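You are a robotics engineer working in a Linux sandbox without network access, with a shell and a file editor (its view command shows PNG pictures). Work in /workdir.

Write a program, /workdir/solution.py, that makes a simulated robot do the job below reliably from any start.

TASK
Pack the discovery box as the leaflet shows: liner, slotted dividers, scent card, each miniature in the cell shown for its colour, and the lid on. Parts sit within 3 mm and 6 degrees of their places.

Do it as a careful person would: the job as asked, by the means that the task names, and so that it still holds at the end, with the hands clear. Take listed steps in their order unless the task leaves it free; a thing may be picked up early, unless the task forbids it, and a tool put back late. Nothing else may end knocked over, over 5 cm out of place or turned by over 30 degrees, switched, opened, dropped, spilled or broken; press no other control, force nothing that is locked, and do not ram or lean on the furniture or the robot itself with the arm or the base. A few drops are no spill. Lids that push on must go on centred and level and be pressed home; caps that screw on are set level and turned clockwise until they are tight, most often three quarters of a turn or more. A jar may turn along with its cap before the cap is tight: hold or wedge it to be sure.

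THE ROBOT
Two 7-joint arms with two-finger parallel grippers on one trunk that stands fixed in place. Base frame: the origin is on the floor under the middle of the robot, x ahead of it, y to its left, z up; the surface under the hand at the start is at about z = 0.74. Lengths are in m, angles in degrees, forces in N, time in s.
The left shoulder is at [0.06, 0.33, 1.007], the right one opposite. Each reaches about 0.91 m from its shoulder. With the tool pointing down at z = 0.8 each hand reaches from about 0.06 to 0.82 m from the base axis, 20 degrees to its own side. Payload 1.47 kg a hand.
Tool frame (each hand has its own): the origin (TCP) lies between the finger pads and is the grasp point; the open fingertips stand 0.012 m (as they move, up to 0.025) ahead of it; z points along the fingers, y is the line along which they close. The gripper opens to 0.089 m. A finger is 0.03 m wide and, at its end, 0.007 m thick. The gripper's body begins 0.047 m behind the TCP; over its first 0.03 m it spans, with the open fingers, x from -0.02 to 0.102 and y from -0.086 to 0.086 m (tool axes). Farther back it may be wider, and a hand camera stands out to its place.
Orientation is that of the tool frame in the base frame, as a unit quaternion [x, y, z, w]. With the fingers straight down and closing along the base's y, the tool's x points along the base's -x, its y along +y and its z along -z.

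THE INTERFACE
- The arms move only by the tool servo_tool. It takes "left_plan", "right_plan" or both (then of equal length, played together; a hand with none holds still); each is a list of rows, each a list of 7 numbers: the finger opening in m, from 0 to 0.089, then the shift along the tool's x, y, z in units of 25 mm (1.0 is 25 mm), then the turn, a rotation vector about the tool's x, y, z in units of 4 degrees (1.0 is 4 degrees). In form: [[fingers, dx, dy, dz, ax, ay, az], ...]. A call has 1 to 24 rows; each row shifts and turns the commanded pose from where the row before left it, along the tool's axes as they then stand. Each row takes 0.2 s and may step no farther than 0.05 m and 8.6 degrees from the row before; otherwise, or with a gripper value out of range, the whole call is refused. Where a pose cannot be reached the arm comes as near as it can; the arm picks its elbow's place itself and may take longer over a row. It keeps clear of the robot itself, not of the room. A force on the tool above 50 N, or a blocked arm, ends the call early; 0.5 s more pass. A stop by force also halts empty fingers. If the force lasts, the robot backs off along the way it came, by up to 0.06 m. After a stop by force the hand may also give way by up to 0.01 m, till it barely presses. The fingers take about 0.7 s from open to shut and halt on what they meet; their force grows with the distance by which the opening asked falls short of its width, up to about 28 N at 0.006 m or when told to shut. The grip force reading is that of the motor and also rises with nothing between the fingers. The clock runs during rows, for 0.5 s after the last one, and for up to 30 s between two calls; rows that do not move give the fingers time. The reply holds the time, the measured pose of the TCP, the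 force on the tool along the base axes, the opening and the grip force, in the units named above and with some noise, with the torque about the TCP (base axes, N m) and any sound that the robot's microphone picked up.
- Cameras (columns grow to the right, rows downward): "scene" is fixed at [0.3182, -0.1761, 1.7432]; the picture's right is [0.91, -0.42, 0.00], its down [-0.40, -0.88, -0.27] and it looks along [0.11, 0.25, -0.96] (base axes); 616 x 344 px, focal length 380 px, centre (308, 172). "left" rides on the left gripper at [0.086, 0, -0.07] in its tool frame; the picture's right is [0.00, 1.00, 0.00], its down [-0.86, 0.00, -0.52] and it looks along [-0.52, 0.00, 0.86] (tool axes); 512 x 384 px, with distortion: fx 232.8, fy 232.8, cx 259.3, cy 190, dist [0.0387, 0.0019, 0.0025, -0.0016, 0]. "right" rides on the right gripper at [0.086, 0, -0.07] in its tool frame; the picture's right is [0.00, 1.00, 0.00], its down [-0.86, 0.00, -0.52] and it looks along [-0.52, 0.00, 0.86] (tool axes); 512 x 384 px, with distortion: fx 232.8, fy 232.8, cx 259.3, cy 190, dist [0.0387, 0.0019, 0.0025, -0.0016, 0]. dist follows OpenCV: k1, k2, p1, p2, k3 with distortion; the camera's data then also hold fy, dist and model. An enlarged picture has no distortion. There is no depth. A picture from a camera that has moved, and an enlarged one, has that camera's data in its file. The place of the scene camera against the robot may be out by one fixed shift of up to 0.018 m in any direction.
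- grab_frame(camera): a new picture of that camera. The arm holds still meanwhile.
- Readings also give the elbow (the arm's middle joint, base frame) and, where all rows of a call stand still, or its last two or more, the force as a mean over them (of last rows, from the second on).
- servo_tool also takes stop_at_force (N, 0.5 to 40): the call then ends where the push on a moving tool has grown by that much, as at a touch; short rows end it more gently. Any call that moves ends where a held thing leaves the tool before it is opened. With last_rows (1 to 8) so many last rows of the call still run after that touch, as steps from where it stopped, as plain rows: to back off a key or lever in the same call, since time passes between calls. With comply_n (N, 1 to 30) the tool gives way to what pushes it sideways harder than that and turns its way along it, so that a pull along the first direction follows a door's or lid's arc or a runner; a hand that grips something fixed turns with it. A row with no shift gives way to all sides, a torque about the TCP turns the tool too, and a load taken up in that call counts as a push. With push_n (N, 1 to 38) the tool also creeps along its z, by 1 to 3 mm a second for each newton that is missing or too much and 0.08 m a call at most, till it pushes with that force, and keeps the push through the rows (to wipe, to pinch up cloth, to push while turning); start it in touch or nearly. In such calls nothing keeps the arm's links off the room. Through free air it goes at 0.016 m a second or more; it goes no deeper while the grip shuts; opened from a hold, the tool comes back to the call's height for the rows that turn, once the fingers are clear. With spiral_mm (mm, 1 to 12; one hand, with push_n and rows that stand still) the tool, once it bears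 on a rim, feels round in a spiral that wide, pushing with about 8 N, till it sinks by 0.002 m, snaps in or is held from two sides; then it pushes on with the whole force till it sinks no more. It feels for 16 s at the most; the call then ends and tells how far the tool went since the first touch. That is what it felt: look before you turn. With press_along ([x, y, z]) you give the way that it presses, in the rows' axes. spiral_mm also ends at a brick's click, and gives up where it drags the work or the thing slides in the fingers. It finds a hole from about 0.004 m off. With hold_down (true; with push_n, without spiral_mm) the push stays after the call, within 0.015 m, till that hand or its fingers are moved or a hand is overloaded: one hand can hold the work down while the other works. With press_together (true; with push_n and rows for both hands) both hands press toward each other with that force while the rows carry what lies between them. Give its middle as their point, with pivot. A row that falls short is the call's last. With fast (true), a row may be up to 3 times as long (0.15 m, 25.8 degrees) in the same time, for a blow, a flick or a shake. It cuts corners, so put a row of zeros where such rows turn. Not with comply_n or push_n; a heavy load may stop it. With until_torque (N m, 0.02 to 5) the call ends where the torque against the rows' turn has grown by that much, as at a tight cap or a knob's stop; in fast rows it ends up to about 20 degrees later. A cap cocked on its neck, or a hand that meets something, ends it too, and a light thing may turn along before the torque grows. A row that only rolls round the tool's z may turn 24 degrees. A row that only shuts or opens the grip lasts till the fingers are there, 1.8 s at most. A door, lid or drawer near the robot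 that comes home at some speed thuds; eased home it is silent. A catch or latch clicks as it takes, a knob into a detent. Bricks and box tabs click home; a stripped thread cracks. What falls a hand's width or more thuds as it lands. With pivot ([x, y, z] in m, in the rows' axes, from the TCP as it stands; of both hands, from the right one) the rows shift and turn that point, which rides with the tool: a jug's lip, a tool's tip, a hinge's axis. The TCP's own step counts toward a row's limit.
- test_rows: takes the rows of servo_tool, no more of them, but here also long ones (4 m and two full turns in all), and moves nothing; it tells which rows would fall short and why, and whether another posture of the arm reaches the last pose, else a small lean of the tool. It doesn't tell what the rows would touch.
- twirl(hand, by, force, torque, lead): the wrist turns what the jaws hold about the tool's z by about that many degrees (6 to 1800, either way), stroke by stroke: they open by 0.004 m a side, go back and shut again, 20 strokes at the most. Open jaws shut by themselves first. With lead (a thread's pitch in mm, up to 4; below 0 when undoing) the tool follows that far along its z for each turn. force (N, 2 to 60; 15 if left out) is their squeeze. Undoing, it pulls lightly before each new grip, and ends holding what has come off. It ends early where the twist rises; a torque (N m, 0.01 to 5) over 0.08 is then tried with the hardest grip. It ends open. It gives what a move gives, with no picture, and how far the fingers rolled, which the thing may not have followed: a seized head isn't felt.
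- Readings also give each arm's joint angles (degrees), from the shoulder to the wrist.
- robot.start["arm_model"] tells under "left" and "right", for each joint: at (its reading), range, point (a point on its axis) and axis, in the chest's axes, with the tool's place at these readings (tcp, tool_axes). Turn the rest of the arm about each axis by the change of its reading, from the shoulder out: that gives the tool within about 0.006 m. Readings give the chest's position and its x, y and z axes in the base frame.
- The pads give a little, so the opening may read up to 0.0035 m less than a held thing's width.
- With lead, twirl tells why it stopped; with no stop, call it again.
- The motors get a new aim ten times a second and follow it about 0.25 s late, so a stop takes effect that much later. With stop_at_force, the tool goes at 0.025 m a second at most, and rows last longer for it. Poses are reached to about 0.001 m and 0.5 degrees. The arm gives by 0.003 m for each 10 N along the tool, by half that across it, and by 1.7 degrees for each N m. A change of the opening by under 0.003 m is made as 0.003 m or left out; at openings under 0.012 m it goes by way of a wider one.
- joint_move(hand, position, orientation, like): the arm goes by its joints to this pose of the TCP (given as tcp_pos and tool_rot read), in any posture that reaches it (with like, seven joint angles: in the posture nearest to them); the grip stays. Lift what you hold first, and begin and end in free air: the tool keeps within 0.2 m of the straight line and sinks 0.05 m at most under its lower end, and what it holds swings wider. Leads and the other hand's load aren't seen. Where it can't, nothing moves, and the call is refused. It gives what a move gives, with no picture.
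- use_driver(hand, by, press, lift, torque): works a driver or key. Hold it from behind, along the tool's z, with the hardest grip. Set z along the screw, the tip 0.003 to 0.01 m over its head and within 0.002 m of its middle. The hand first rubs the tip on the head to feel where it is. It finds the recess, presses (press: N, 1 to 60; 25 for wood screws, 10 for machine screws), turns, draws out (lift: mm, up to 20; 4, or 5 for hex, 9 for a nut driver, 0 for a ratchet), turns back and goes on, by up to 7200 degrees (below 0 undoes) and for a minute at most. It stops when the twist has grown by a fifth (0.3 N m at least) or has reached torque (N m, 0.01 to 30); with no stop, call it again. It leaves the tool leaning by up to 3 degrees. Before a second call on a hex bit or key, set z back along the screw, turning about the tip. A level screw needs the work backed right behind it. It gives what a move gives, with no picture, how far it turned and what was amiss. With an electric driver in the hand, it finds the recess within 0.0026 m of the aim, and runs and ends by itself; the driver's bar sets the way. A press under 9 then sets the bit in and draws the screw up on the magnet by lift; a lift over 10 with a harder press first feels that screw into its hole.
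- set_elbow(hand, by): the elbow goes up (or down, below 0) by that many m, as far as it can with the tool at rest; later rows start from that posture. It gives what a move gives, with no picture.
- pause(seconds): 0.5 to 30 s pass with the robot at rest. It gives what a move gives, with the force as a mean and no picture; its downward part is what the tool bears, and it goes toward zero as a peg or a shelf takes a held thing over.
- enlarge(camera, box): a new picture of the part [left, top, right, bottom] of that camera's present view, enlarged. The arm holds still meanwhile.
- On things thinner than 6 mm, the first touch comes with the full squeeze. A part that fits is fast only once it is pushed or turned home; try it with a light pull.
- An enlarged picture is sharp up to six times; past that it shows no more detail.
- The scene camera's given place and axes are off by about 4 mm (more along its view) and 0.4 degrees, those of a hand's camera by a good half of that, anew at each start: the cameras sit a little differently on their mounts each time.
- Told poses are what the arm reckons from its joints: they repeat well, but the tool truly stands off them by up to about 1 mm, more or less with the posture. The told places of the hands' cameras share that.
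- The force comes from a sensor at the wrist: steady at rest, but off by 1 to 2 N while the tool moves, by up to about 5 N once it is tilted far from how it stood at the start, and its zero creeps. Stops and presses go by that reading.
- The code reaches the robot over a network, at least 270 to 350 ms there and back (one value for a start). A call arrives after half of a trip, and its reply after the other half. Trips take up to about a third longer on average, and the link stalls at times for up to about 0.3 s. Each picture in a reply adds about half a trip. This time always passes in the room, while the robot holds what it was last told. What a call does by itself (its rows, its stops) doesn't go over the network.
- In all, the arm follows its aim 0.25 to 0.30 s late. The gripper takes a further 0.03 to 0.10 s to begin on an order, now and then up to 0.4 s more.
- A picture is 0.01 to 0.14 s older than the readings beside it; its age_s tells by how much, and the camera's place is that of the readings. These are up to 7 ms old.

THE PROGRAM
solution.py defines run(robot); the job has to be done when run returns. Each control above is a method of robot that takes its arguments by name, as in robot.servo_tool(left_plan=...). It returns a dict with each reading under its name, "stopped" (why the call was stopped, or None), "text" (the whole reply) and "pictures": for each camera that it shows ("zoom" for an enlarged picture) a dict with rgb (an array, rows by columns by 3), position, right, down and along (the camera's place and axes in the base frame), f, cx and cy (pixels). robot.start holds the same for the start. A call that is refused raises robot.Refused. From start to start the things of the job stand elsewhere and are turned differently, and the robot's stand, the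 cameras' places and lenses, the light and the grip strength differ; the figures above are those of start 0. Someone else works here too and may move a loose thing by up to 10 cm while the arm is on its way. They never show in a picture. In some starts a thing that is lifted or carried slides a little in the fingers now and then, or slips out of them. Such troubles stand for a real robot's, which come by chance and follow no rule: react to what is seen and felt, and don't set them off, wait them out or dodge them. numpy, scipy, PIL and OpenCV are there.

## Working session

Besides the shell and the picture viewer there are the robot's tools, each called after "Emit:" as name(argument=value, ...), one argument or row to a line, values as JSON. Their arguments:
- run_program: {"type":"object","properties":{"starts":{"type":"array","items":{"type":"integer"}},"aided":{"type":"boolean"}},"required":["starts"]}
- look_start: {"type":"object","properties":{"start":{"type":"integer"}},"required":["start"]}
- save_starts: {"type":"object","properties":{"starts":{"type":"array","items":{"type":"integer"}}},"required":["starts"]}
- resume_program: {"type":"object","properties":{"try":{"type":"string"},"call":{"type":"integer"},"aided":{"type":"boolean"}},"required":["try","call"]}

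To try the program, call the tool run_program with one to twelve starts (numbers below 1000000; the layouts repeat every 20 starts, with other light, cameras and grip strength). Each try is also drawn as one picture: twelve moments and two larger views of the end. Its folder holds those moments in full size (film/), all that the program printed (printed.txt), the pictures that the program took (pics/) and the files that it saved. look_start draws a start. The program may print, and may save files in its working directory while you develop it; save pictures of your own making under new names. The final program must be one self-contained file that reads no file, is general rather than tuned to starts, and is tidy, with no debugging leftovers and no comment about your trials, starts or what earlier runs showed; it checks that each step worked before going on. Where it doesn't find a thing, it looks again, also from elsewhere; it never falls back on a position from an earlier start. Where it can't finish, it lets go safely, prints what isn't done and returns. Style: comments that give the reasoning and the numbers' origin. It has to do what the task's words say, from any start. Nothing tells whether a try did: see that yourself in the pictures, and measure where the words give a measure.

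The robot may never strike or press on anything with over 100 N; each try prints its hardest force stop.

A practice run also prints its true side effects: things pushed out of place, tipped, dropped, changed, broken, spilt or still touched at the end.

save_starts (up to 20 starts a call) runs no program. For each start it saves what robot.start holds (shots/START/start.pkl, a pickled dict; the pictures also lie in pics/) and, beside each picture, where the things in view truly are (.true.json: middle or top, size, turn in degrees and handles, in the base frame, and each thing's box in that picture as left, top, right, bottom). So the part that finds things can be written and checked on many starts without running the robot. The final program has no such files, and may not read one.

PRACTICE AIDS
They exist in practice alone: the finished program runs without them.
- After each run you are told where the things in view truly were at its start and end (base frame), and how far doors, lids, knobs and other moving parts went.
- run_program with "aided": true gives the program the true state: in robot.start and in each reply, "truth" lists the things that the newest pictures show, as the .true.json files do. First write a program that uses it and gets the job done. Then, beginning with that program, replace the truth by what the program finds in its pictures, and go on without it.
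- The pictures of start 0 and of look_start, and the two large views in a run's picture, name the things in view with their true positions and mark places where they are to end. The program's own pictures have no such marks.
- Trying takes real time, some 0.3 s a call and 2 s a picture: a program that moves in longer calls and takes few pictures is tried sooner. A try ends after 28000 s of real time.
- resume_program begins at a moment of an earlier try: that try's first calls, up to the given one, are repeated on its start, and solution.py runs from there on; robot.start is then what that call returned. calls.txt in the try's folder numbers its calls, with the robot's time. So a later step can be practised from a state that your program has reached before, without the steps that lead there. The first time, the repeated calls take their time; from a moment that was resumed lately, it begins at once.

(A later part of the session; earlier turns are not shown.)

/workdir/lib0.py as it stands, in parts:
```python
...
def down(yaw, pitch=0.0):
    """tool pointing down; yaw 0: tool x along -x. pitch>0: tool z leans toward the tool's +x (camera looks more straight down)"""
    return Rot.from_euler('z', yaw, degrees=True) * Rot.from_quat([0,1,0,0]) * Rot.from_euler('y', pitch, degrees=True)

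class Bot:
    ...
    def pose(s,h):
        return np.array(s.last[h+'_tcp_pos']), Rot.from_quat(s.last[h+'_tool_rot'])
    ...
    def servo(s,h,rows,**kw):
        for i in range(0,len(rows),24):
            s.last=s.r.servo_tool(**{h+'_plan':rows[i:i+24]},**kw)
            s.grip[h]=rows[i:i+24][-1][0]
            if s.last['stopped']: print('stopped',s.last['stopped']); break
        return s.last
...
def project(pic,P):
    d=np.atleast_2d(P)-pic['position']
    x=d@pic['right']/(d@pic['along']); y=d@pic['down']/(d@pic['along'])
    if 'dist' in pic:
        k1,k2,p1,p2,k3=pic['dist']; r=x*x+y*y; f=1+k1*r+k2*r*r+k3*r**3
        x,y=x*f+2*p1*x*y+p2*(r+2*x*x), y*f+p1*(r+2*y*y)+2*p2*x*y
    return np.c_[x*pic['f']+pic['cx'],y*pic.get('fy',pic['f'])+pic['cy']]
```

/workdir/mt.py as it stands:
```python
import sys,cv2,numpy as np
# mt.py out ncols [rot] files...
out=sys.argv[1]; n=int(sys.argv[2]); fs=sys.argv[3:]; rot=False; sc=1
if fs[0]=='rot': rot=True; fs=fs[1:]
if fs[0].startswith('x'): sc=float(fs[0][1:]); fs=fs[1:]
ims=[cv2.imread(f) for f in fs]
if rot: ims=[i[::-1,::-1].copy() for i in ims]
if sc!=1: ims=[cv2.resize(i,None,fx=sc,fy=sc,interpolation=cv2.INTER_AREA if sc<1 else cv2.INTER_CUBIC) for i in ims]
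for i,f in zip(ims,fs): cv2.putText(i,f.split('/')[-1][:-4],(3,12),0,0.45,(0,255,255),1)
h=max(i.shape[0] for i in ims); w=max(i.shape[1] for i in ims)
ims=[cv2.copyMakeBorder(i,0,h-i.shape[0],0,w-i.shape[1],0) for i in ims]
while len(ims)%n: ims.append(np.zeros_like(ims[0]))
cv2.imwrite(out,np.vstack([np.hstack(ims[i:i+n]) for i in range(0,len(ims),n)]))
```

View /workdir/v/a.png

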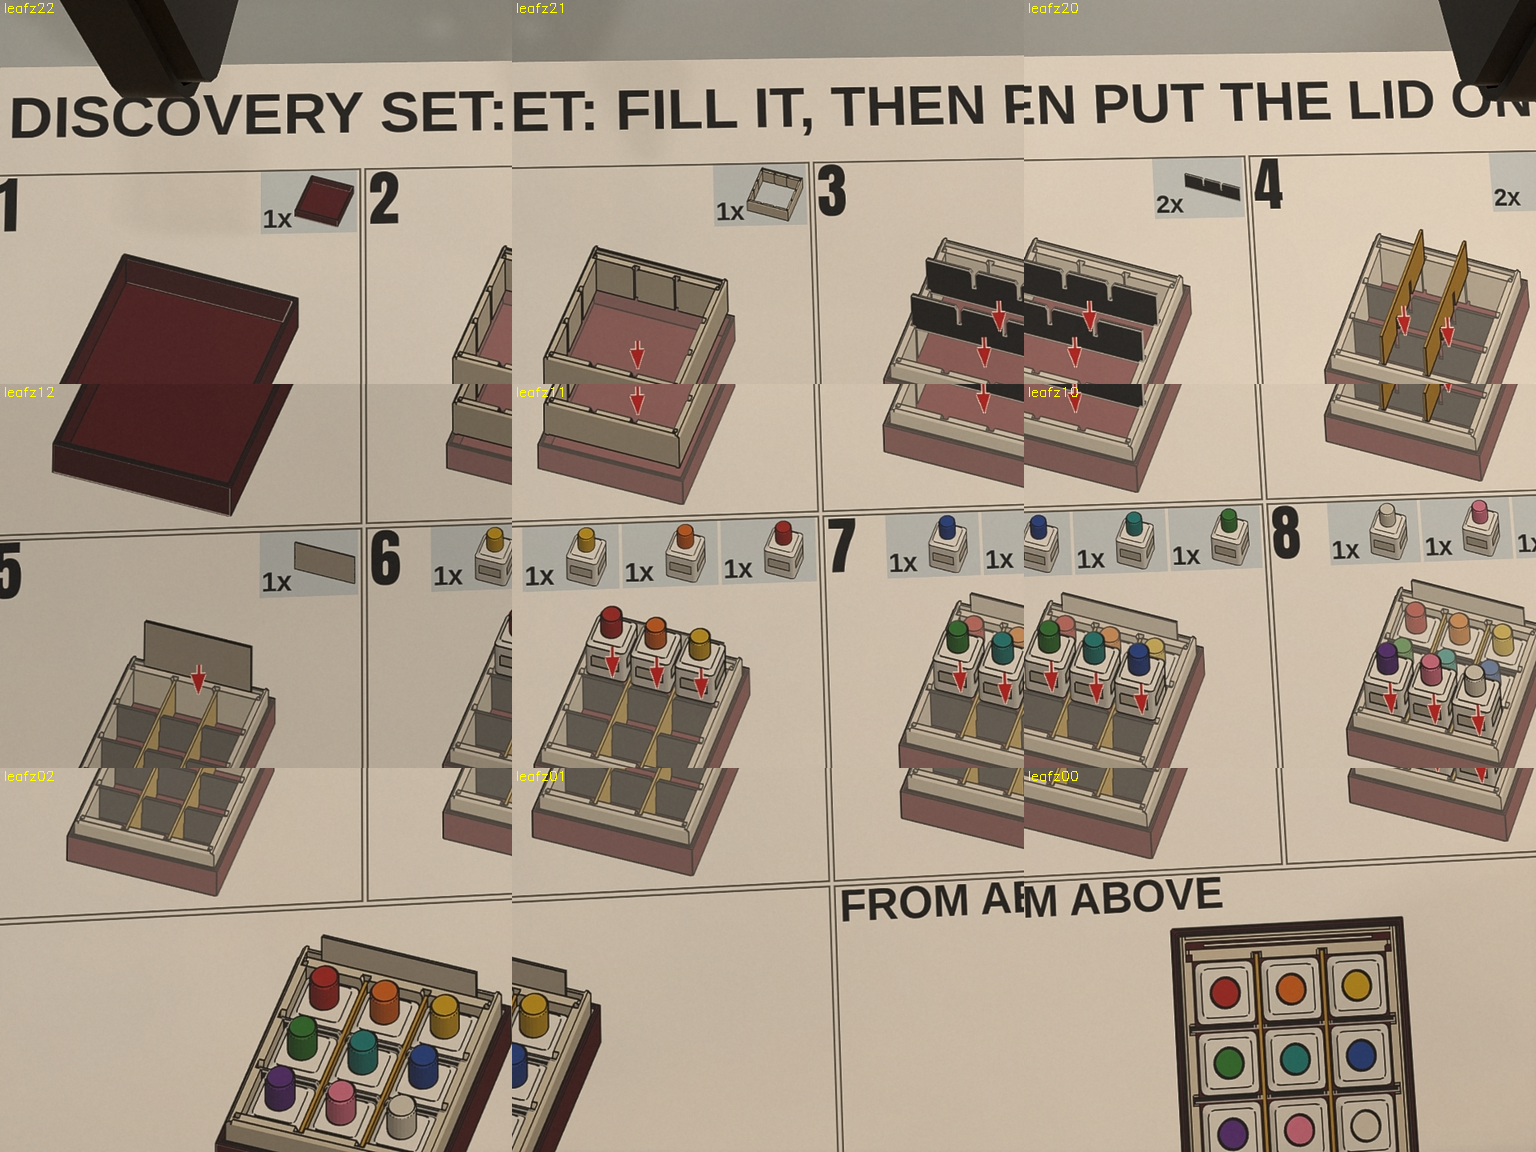

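View /workdir/v/b.png

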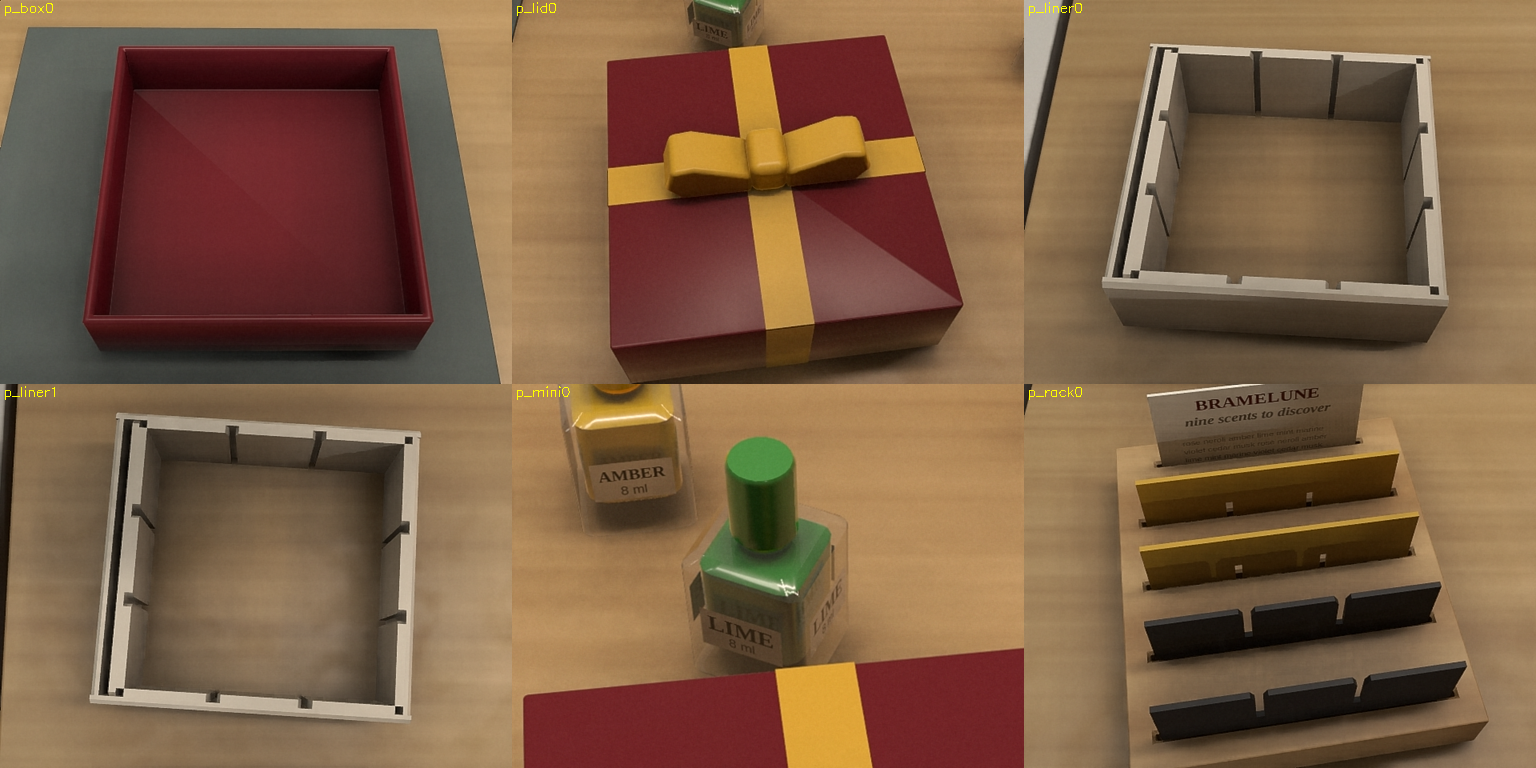

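```bash
cd /workdir; cat >> lib0.py <<'E'
SH={'left':np.array([0.06,0.33]),'right':np.array([0.06,-0.33])}
def wrap(a): return (a+180)%360-180
def yaw_of(R):
    y=R.apply([0,1,0]); return np.degrees(np.arctan2(y[1],y[0]))-90
def azim(h,p): d=p[:2]-SH[h]; return np.degrees(np.arctan2(d[1],d[0]))
def path_rows(g,poses,p0,R0):
    rows=[]
    for p,R in poses:
        rows.append([float(v) for v in [g,*(R0.inv().apply(p-p0)/0.025),*(np.degrees((R0.inv()*R).as_rotvec())/4)]]); p0,R0=p,R
    return rows
def go(s,h,p,R,g=None,quiet=False):
    p=np.array(p,float); p0,R0=s.pose(h); g=s.grip[h] if g is None else g
    sg=1 if h=='left' else -1
    j7=s.last[h+'_joint angles'][6]
    y0,y1=yaw_of(R0),yaw_of(R); da=wrap(azim(h,p)-azim(h,p0))
    dy=min([wrap(y1-y0)+k for k in (-360,0,360)],key=lambda d:abs(j7+sg*(d-da)))
    T0=Rot.from_euler('z',-y0,degrees=True)*R0; T1=Rot.from_euler('z',-y1,degrees=True)*R
    rv=(T1*T0.inv()).as_rotvec()
    n=int(max(1,np.ceil(np.linalg.norm(p-p0)/0.04),np.ceil((abs(dy)+np.degrees(np.linalg.norm(rv)))/8)))
    poses=[(p0+(p-p0)*t,Rot.from_euler('z',y0+dy*t,degrees=True)*Rot.from_rotvec(rv*t)*T0) for t in np.arange(1,n+1)/n]
    s.servo(h,path_rows(g,poses,p0,R0))
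    q,Q=s.pose(h)
    if not quiet: print(h,'go',np.round(p,4),round(y1),'err',np.round((q-p)*1000,1),np.round(np.degrees((Q*R.inv()).as_rotvec()),2),'j',s.last[h+'_joint angles'],'t',s.last['time'])
Bot.go=go
def camat(s,h,target,dist,yaw,pitch,off=0):
    R=down(yaw,pitch)
    al=R.apply(Rot.from_euler('y',off,degrees=True).apply([-0.52,0,0.854]))
    c=np.array(target)-al*dist
    return s.go(h,c-R.apply([0.086,0,-0.07]),R)
Bot.camat=camat
def handpic(s,h):
    p,R=s.pose(h)
    return dict(position=p+R.apply([0.086,0,-0.07]),right=R.apply([0,1,0]),down=R.apply([-0.855,0,-0.519]),along=R.apply([-0.519,0,0.855]),f=232.8,cx=259.3,cy=190.,dist=[0.0387,0.0019,0.0025,-0.0016,0])
def zoomat(b,h,P,half,name):
    pic=handpic(b,h)
    u,v=project(pic,P)[0]
    d=(np.array(P)-pic['position'])@pic['along']
    w=half/d*233
    bx=[int(max(0,u-w)),int(max(0,v-w*.75)),int(min(512,u+w)),int(min(384,v+w*.75))]
    r=b.r.enlarge(camera=h,box=bx); pic=r['pictures']['zoom']
    cv2.imwrite(name+'.png',pic['rgb'][:,:,::-1])
    pickle.dump({'pic':pic,'truth':r.get('truth'),'hand':h,'tcp':b.last[h+'_tcp_pos'],'rot':b.last[h+'_tool_rot'],'gap':b.last[h+'_finger_gap']},open(name+'.pkl','wb'))
    return r
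E
cat lib0.py > solution.py; cat >> solution.py <<'E'
def run(robot):
    b=Bot(robot)
    b.go('right',[0.45,-0.4,1.05],down(-30))
    L=np.array([0.636,0.358,0.765]); K=np.array([0.454,0.338,0.77]); B=np.array([0.594,0.088,0.757]); D=np.array([0.497,-0.126,0.769])
    for yaw in (30,87,177,267,320):
        b.camat('left',L,0.22,yaw,0,10); zoomat(b,'left',L,0.095,f'liner_{yaw}')
        if yaw in (87,177):
            Rz=Rot.from_euler('z',-3,degrees=True)
            for nm,o in (('a',[0.045,0.05,0.012]),('b',[-0.0165,-0.05,0.012]),('c',[-0.05,0.0135,0.012])):
                zoomat(b,'left',L+Rz.apply(o),0.035,f'lz_{yaw}{nm}')
    for yaw in (279,189,99,30):
        b.camat('left',K,0.24,yaw,0,0); r=zoomat(b,'left',K,0.11,f'rack_{yaw}')
    for yaw in (0,90,180,270):
        b.camat('left',B,0.24,yaw,0,0); r=zoomat(b,'left',B,0.11,f'box_{yaw}')
    # fine steps
    for d in [0,0,0.2,0.2,0.2,0.2,-0.2,-0.2,-0.2,-0.2,0.5,-0.5,1,-1,0,0]:
        r=b.servo('left',[[0.0888,0,d/25,0,0,0,0]]); print(d,r['left_tcp_pos'],r['left_tool_rot'],r['time'])
    b.go('left',[0.45,0.4,1.05],down(30))
    for yaw in (0,-90,-180,-270):
        b.camat('right',D,0.24,yaw,0,0); r=zoomat(b,'right',D,0.11,f'lid_{-yaw}')
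    M=np.array([0.677,-0.201,0.768])
    for yaw in (-270,-183,-138,-93,-3):
        b.camat('right',M,0.2,yaw,0,0 if yaw!=-183 else 31); r=zoomat(b,'right',M,0.045,f'mini_{-yaw}')
    for t in r['truth']: print(t)
E
```

```text
(no output)
```

Emit:
run_program(
  starts=[6],
  aided=true,
)

```text
start 6: the program ran to its end; ended at 110 s after 69 calls; force stops 0; side effects: none; picture: runs/005_start6/film.png
truly, at the start (base frame, m): discovery box middle [0.594, 0.088, 0.757], turned 90.0 degrees; grooved liner middle [0.636, 0.358, 0.76], turned -3.0 degrees; black divider middle [0.394, 0.328, 0.77], turned -81.0 degrees; yellow divider middle [0.454, 0.338, 0.77], turned -81.0 degrees; black divider middle [0.424, 0.333, 0.77], turned -81.0 degrees; yellow divider middle [0.483, 0.342, 0.77], turned -81.0 degrees; scent card middle [0.513, 0.347, 0.773], turned -81.0 degrees; red miniature middle [0.677, -0.201, 0.768], turned -3.0 degrees; orange miniature middle [0.769, -0.263, 0.768], turned -139.0 degrees; yellow miniature middle [0.654, -0.07, 0.768], turned 9.0 degrees; green miniature middle [0.601, -0.106, 0.768], turned -23.0 degrees; teal miniature middle [0.885, -0.141, 0.768], turned -30.0 degrees; blue miniature middle [0.406, 0.095, 0.768], turned -27.0 degrees; purple miniature middle [0.585, -0.263, 0.768], turned 150.0 degrees; pink miniature middle [0.414, 0.188, 0.768], turned 159.0 degrees; white miniature middle [0.42, 0.01, 0.768], turned -176.0 degrees
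truly, at the end (base frame, m): discovery box middle [0.594, 0.088, 0.757], turned 90.0 degrees; grooved liner middle [0.636, 0.358, 0.76], turned -3.0 degrees; black divider middle [0.394, 0.328, 0.77], turned -81.0 degrees; yellow divider middle [0.454, 0.338, 0.77], turned -81.0 degrees; black divider middle [0.424, 0.333, 0.77], turned -81.0 degrees; yellow divider middle [0.483, 0.342, 0.77], turned -81.0 degrees; scent card middle [0.513, 0.347, 0.773], turned -81.0 degrees; red miniature middle [0.677, -0.201, 0.768], turned -3.0 degrees; orange miniature middle [0.769, -0.263, 0.768], turned -139.0 degrees; yellow miniature middle [0.654, -0.07, 0.768], turned 9.0 degrees; green miniature middle [0.601, -0.106, 0.768], turned -23.0 degrees; teal miniature middle [0.885, -0.141, 0.768], turned -30.0 degrees; blue miniature middle [0.406, 0.095, 0.768], turned -27.0 degrees; purple miniature middle [0.585, -0.263, 0.768], turned 150.0 degrees; pink miniature middle [0.414, 0.188, 0.768], turned 159.0 degrees; white miniature middle [0.42, 0.01, 0.768], turned -176.0 degrees
, 38.1, 12.2, 80.6, -8.2, 62.1, -69.0] t 105.4
right go [ 0.659  -0.2001  0.8688] -3 err [-0.8 -0.1  0.1] [ 0.11 -0.12  0.14] j [-10.1, 36.0, 29.0, 87.8, -19.0, 61.0, -153.7] t 109.3
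{'name': 'discovery box', 'centre': [0.594, 0.088, 0.757], 'size': [0.117, 0.123, 0.03], 'yaw': 90.0, 'tilt': 0, 'foot_top_z': [0.742, 0.772]}
{'name': 'grooved liner', 'centre': [0.636, 0.358, 0.76], 'size': [0.109, 0.115, 0.04], 'yaw': -3.0, 'tilt': 0, 'foot_top_z': [0.74, 0.78]}
{'name': 'black divider', 'centre': [0.394, 0.328, 0.77], 'size': [0.102, 0.002, 0.036], 'yaw': -81.0, 'tilt': 0, 'foot_top_z': [0.752, 0.788]}
{'name': 'yellow divider', 'centre': [0.454, 0.338, 0.77], 'size': [0.102, 0.002, 0.036], 'yaw': -81.0, 'tilt': 0, 'foot_top_z': [0.752, 0.788]}
{'name': 'black divider', 'centre': [0.424, 0.333, 0.77], 'size': [0.102, 0.002, 0.036], 'yaw': -81.0, 'tilt': 0, 'foot_top_z': [0.752, 0.788]}
{'name': 'yellow divider', 'centre': [0.483, 0.342, 0.77], 'size': [0.102, 0.002, 0.036], 'yaw': -81.0, 'tilt': 0, 'foot_top_z': [0.752, 0.788]}
{'name': 'scent card', 'centre': [0.513, 0.347, 0.773], 'size': [0.085, 0.001, 0.058], 'yaw': -81.0, 'tilt': 0, 'foot_top_z': [0.744, 0.802]}
{'name': 'red miniature', 'centre': [0.677, -0.201, 0.768], 'size': [0.029, 0.029, 0.056], 'yaw': -3.0, 'tilt': 0, 'foot_top_z': [0.74, 0.796]}
{'name': 'orange miniature', 'centre': [0.769, -0.263, 0.768], 'size': [0.029, 0.029, 0.056], 'yaw': -139.0, 'tilt': 0, 'foot_top_z': [0.74, 0.796]}
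{'name': 'yellow miniature', 'centre': [0.654, -0.07, 0.768], 'size': [0.029, 0.029, 0.056], 'yaw': 9.0, 'tilt': 0, 'foot_top_z': [0.74, 0.796]}
{'name': 'green miniature', 'centre': [0.601, -0.106, 0.768], 'size': [0.029, 0.029, 0.056], 'yaw': -23.0, 'tilt': 0, 'foot_top_z': [0.74, 0.796]}
{'name': 'teal miniature', 'centre': [0.885, -0.141, 0.768], 'size': [0.029, 0.029, 0.056], 'yaw': -30.0, 'tilt': 0, 'foot_top_z': [0.74, 0.796]}
{'name': 'blue miniature', 'centre': [0.406, 0.095, 0.768], 'size': [0.029, 0.029, 0.056], 'yaw': -27.0, 'tilt': 0, 'foot_top_z': [0.74, 0.796]}
{'name': 'purple miniature', 'centre': [0.585, -0.263, 0.768], 'size': [0.029, 0.029, 0.056], 'yaw': 150.0, 'tilt': 0, 'foot_top_z': [0.74, 0.796]}
{'name': 'pink miniature', 'centre': [0.414, 0.188, 0.768], 'size': [0.029, 0.029, 0.056], 'yaw': 159.0, 'tilt': 0, 'foot_top_z': [0.74, 0.796]}
{'name': 'white miniature', 'centre': [0.42, 0.01, 0.768], 'size': [0.029, 0.029, 0.056], 'yaw': -176.0, 'tilt': 0, 'foot_top_z': [0.74, 0.796]}
```

```bash
cd /workdir/runs/005_start6; grep -v "^{" printed.txt | cut -c1-170; python3 ../../mt.py ../../v/a.png 3 rot lz*.png; python3 ../../mt.py ../../v/b.png 3 rot mini*.png rack*.png
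```

```text
right go [ 0.45 -0.4   1.05] -30 err [-0.2 -0.5  0.5] [ 0.25  0.05 -0.02] j [7.2, -16.7, -15.2, 119.7, -4.2, 76.5, -156.4] t 2.8
left go [0.6412 0.361  0.8999] 30 err [-0.1  0.  -0.9] [-0.12  0.44 -0.2 ] j [21.1, 28.1, -29.5, 94.4, 15.3, 61.9, -163.0] t 5.0
left go [0.6363 0.364  0.8999] 87 err [-0.2  0.4  0.7] [-0.01 -0.32  0.41] j [29.1, 29.1, -39.5, 96.3, 20.6, 61.7, -109.2] t 8.3
left go [0.63   0.3583 0.8999] -183 err [ 0.1  0.3 -0.8] [ 0.11 -0.23 -0.09] j [42.8, 35.7, -57.1, 97.1, 32.5, 65.2, -26.6] t 14.0
left go [0.6357 0.352  0.8999] -93 err [-0.1 -0.5  0.2] [ 0.16 -0.   -0.08] j [49.8, 47.3, -71.1, 93.9, 46.3, 73.4, 56.9] t 19.5
left go [0.6406 0.3542 0.8999] -40 err [0.5 0.  0.4] [-0.22  0.08  0.23] j [50.1, 53.6, -76.7, 91.6, 53.3, 78.5, 107.0] t 22.4
left go [0.4479 0.3763 0.905 ] -81 err [1.1 0.2 1. ] [-0.01  0.16 -0.4 ] j [92.6, 40.7, -107.5, 135.6, 42.7, 66.3, 58.2] t 25.9
left go [0.4923 0.3441 0.905 ] -171 err [-0.9  0.3 -1.3] [ 0.24 -0.1   0.06] j [94.3, 18.3, -99.5, 130.2, 21.9, 54.9, -9.6] t 30.5
left go [0.4601 0.2997 0.905 ] -261 err [-0.3  0.4 -0.1] [ 0.01 -0.16 -0.08] j [123.7, 16.6, -121.5, 136.7, 17.7, 53.3, -90.8] t 34.4
left go [0.4204 0.3186 0.905 ] 30 err [ 0.   0.1 -0.5] [-0.03  0.11 -0.09] j [139.9, 21.3, -139.5, 144.1, 17.0, 53.8, -162.0] t 37.7
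left go [0.5552 0.088  0.892 ] 0 err [ 0.7  0.  -0.1] [-0.11  0.11  0.11] j [160.3, -30.4, -126.0, 102.9, -27.7, 61.1, -135.5] t 40.8
left go [0.594  0.0492 0.892 ] 90 err [0.3 0.3 0.2] [-0.24  0.08  0.32] j [167.5, -42.8, -124.6, 87.5, -36.5, 69.2, -40.8] t 44.8
left go [0.6328 0.088  0.892 ] -180 err [0.3 0.  0.3] [ 0.23 -0.   -0.34] j [166.9, -45.7, -126.9, 81.2, -37.3, 71.7, 43.1] t 48.6
left go [0.594  0.1268 0.892 ] -90 err [-0.9 -0.1  0.6] [ 0.16 -0.32  0.4 ] j [159.9, -32.5, -129.9, 98.2, -28.0, 62.3, 129.3] t 52.6
0 [0.5933, 0.1266, 0.8925] [0.705, 0.709, 0.002, 0.001] 54.3
0 [0.5933, 0.1266, 0.8925] [0.705, 0.709, 0.002, 0.001] 55.4
0.2 [0.5933, 0.1266, 0.8925] [0.705, 0.709, 0.002, 0.001] 56.6
0.2 [0.5942, 0.1263, 0.8924] [0.705, 0.709, 0.002, 0.001] 57.7
0.2 [0.5941, 0.1263, 0.8925] [0.705, 0.709, 0.002, 0.001] 58.8
0.2 [0.5942, 0.1263, 0.8925] [0.705, 0.709, 0.002, 0.001] 60.0
-0.2 [0.5941, 0.1263, 0.8925] [0.705, 0.709, 0.002, 0.001] 61.1
-0.2 [0.5942, 0.1263, 0.8925] [0.705, 0.709, 0.002, 0.001] 62.2
-0.2 [0.5941, 0.1263, 0.8925] [0.705, 0.709, 0.002, 0.001] 63.4
-0.2 [0.5932, 0.1266, 0.8923] [0.705, 0.709, 0.002, 0.001] 64.5
0.5 [0.5944, 0.1265, 0.8924] [0.705, 0.709, 0.002, 0.001] 65.6
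-0.5 [0.5943, 0.1265, 0.8925] [0.705, 0.709, 0.002, 0.001] 66.8
1 [0.5944, 0.1265, 0.8924] [0.705, 0.709, 0.002, 0.001] 67.9
-1 [0.5943, 0.1265, 0.8925] [0.705, 0.709, 0.002, 0.001] 69.0
0 [0.5943, 0.1265, 0.8925] [0.705, 0.709, 0.002, 0.001] 70.2
0 [0.5943, 0.1265, 0.8925] [0.705, 0.709, 0.002, 0.001] 71.3
left go [0.45 0.4  1.05] 30 err [0.9 0.5 0. ] [ 0.03 -0.11 -0.34] j [89.1, -65.4, -56.7, 114.5, -52.4, 106.2, -113.6] t 79.5
right go [ 0.4582 -0.126   0.904 ] 0 err [ 0.4 -0.1 -1.1] [ 0.   -0.11 -0.11] j [24.6, 0.3, 2.5, 127.8, -0.1, 51.9, -152.7] t 82.0
right go [ 0.497  -0.0872  0.904 ] -90 err [-0.2 -0.8 -0.6] [-0.32  0.16 -0.  ] j [28.1, 9.7, 1.0, 115.9, -0.4, 54.7, -60.7] t 86.0
right go [ 0.5358 -0.126   0.904 ] -180 err [-0.1  0.3  0.7] [0.23 0.11 0.11] j [30.3, 12.8, -7.6, 111.8, 2.3, 55.5, 21.4] t 89.9
right go [ 0.497  -0.1648  0.904 ] -270 err [-0.5 -0.2 -1. ] [ 0.08 -0.41 -0.16] j [34.2, 3.5, -13.6, 124.1, 0.9, 52.1, 110.2] t 93.8
right go [ 0.677  -0.219   0.8688] -270 err [ 1.4  0.8 -0.3] [0.08 0.24 0.08] j [23.2, 37.4, -17.6, 82.4, 12.1, 62.2, 93.2] t 96.3
right go [ 0.5923 -0.1966  0.898 ] -183 err [-0.6 -0.3 -0.1] [-0.12 -0.11  0.14] j [17.3, 18.6, -3.6, 104.8, 1.2, 56.6, 16.2] t 100.0
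right go [ 0.6904 -0.189   0.8688] -138 err [ 0.1 -0.   0.7] [-0.4   0.09 -0.06] j [10.3, 40.2, 3.4, 75.9, -2.8, 64.2, -27.7] t 102.7
right go [ 0.6779 -0.183   0.8688] -93 err [ 0.2  0.1 -0.6] [ 0.24 -0.09 -0.08] j [4.4, 38.1, 12.2, 80.6, -8.2, 62.1, -69.0] t 105.4
right go [ 0.659  -0.2001  0.8688] -3 err [-0.8 -0.1  0.1] [ 0.11 -0.12  0.14] j [-10.1, 36.0, 29.0, 87.8, -19.0, 61.0, -153.7] t 109.3
```

View /workdir/v/a.png

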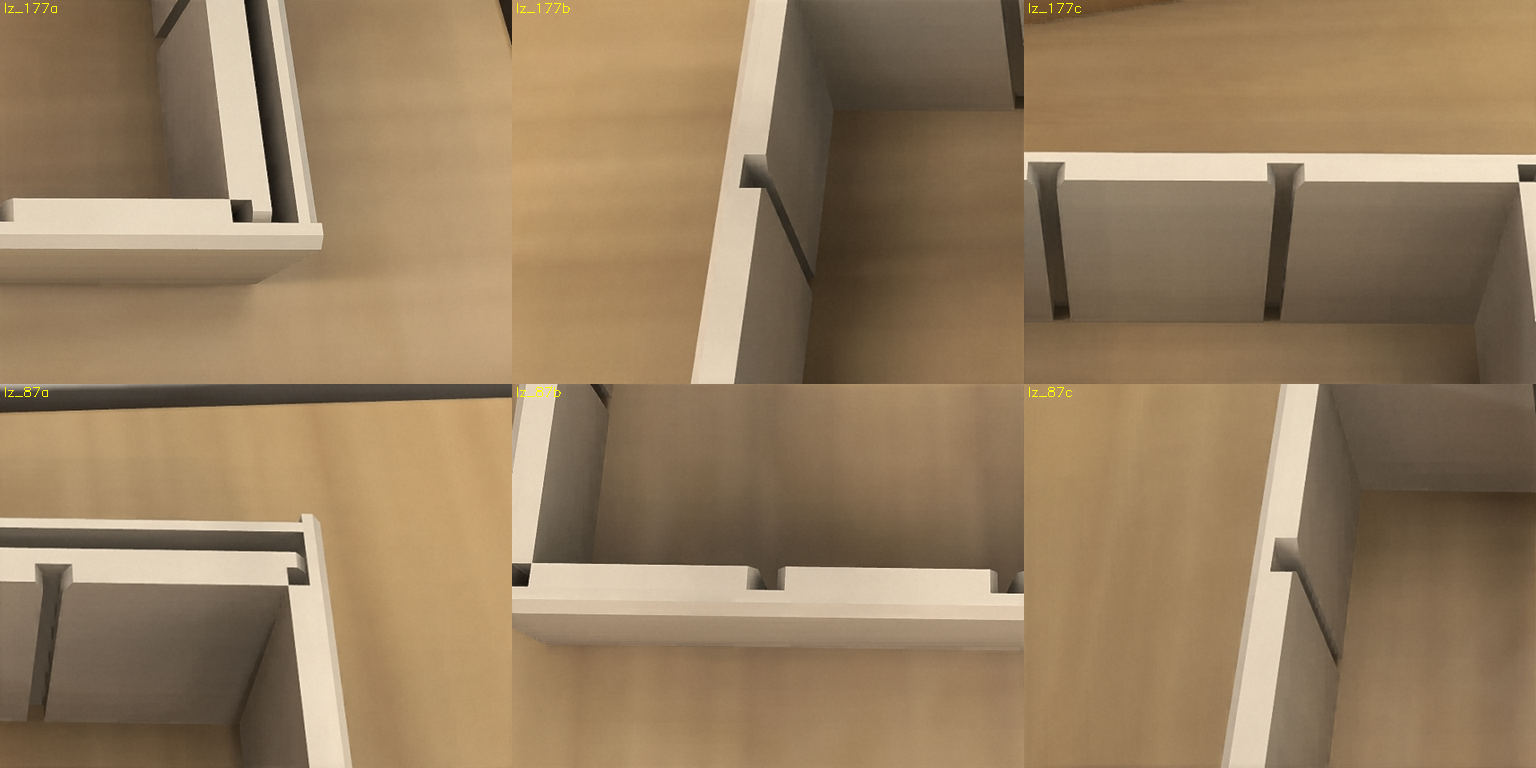

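View /workdir/v/b.png

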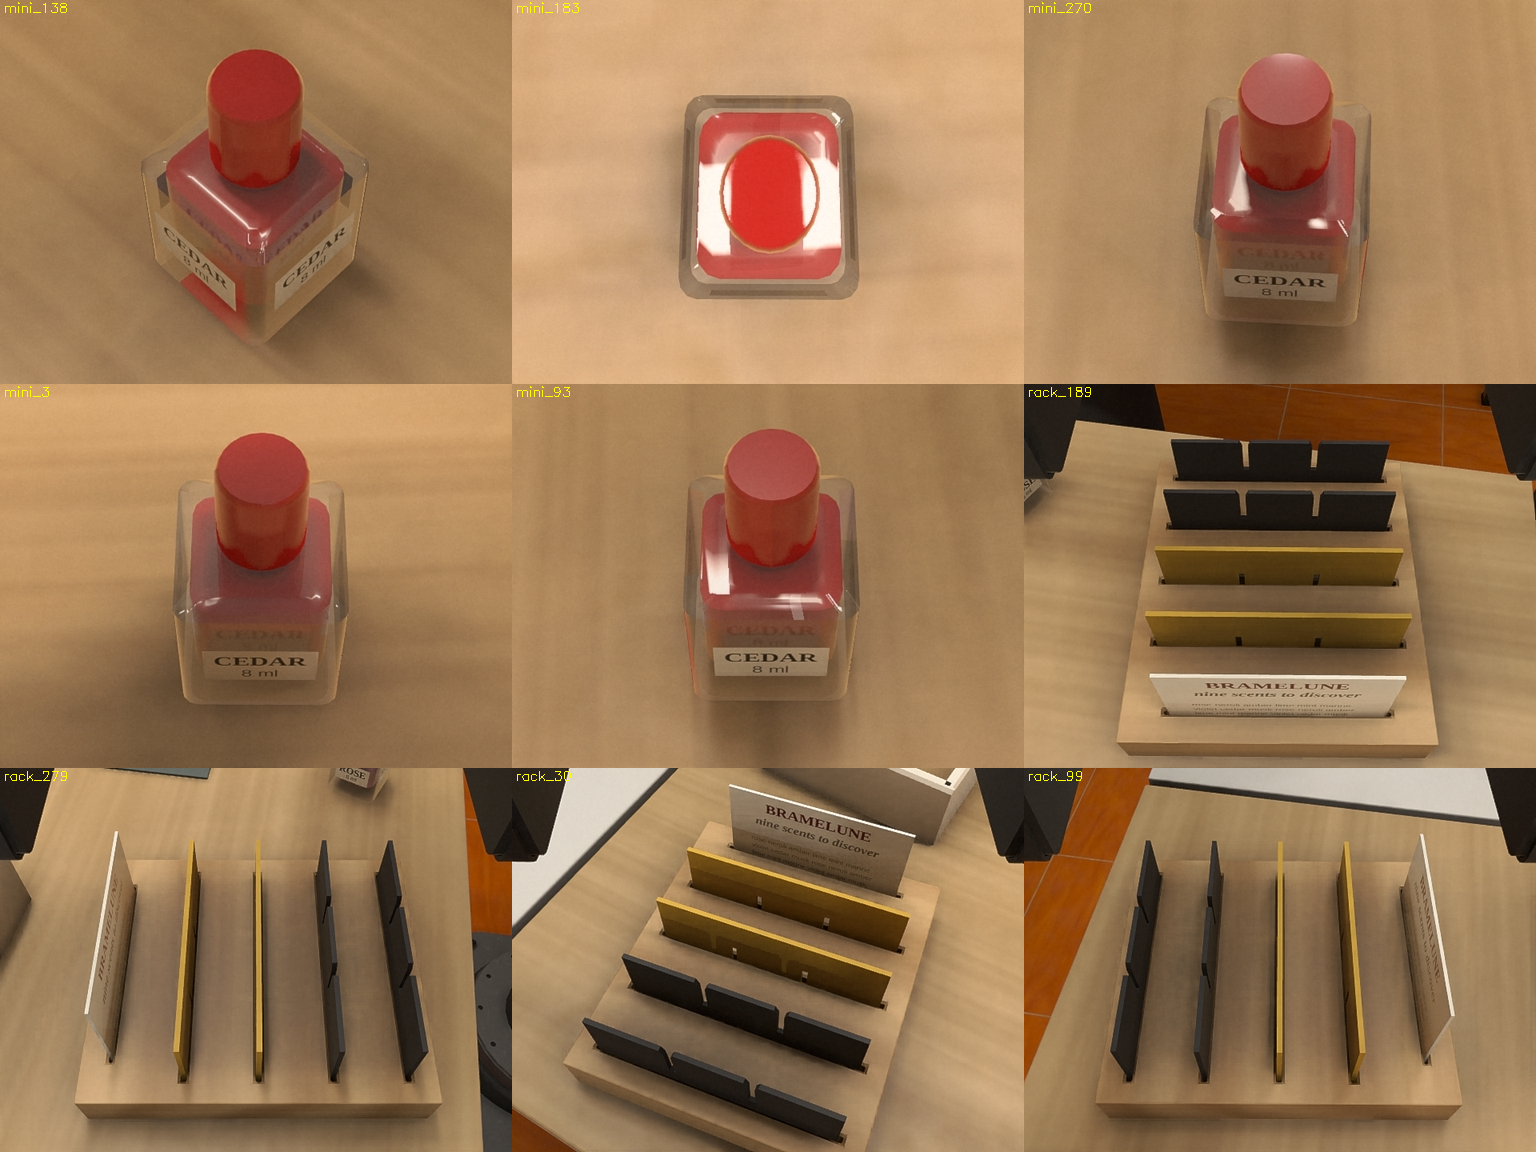

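```bash
cd /workdir; cat > tools.py <<'E'
import numpy as np, cv2, pickle
from scipy.spatial.transform import Rotation as Rot
from lib0 import project
def load(f): return pickle.load(open(f,'rb'))
def ortho(pic,o,ex,ey,xr,yr,res=0.0002,grid=0.01):
    xs=np.arange(xr[0],xr[1],res); ys=np.arange(yr[1],yr[0],-res)
    X,Y=np.meshgrid(xs,ys)
    P=np.array(o)+X.reshape(-1,1)*np.array(ex)+Y.reshape(-1,1)*np.array(ey)
    uv=project(pic,P).reshape(*X.shape,2).astype(np.float32)
    im=cv2.remap(pic['rgb'][:,:,::-1].copy(),uv[...,0],uv[...,1],cv2.INTER_CUBIC)
    if grid:
        for g in np.arange(-0.3,0.3,grid):
            c=int(round((g-xr[0])/res)); r=int(round((yr[1]-g)/res))
            if 0<=c<len(xs): im[::3,c]=(255,255,0); cv2.putText(im,f'{g*1000:.0f}',(c+1,10),0,0.35,(0,255,255))
            if 0<=r<len(ys): im[r,::3]=(255,255,0); cv2.putText(im,f'{g*1000:.0f}',(1,r-1),0,0.35,(0,255,255))
    return im
def ax(yaw): 
    a=np.radians(yaw); return np.array([np.cos(a),np.sin(a),0]),np.array([-np.sin(a),np.cos(a),0])
E
python3 -c "
from tools import *
ex,ey=ax(-3)
ims=[ortho(load(f'runs/005_start6/liner_{y}.pkl')['pic'],[0.636,0.358,0.78],ex,ey,(-.068,.068),(-.068,.068)) for y in (87,177,267,30)]
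cv2.imwrite('v/a.png',np.vstack([np.hstack(ims[:2]),np.hstack(ims[2:])]))
"; cd runs/005_start6;  python3 ../../mt.py ../../v/b.png 4 rot x0.75 box*.png lid*.png
```

```text
(no output)
```

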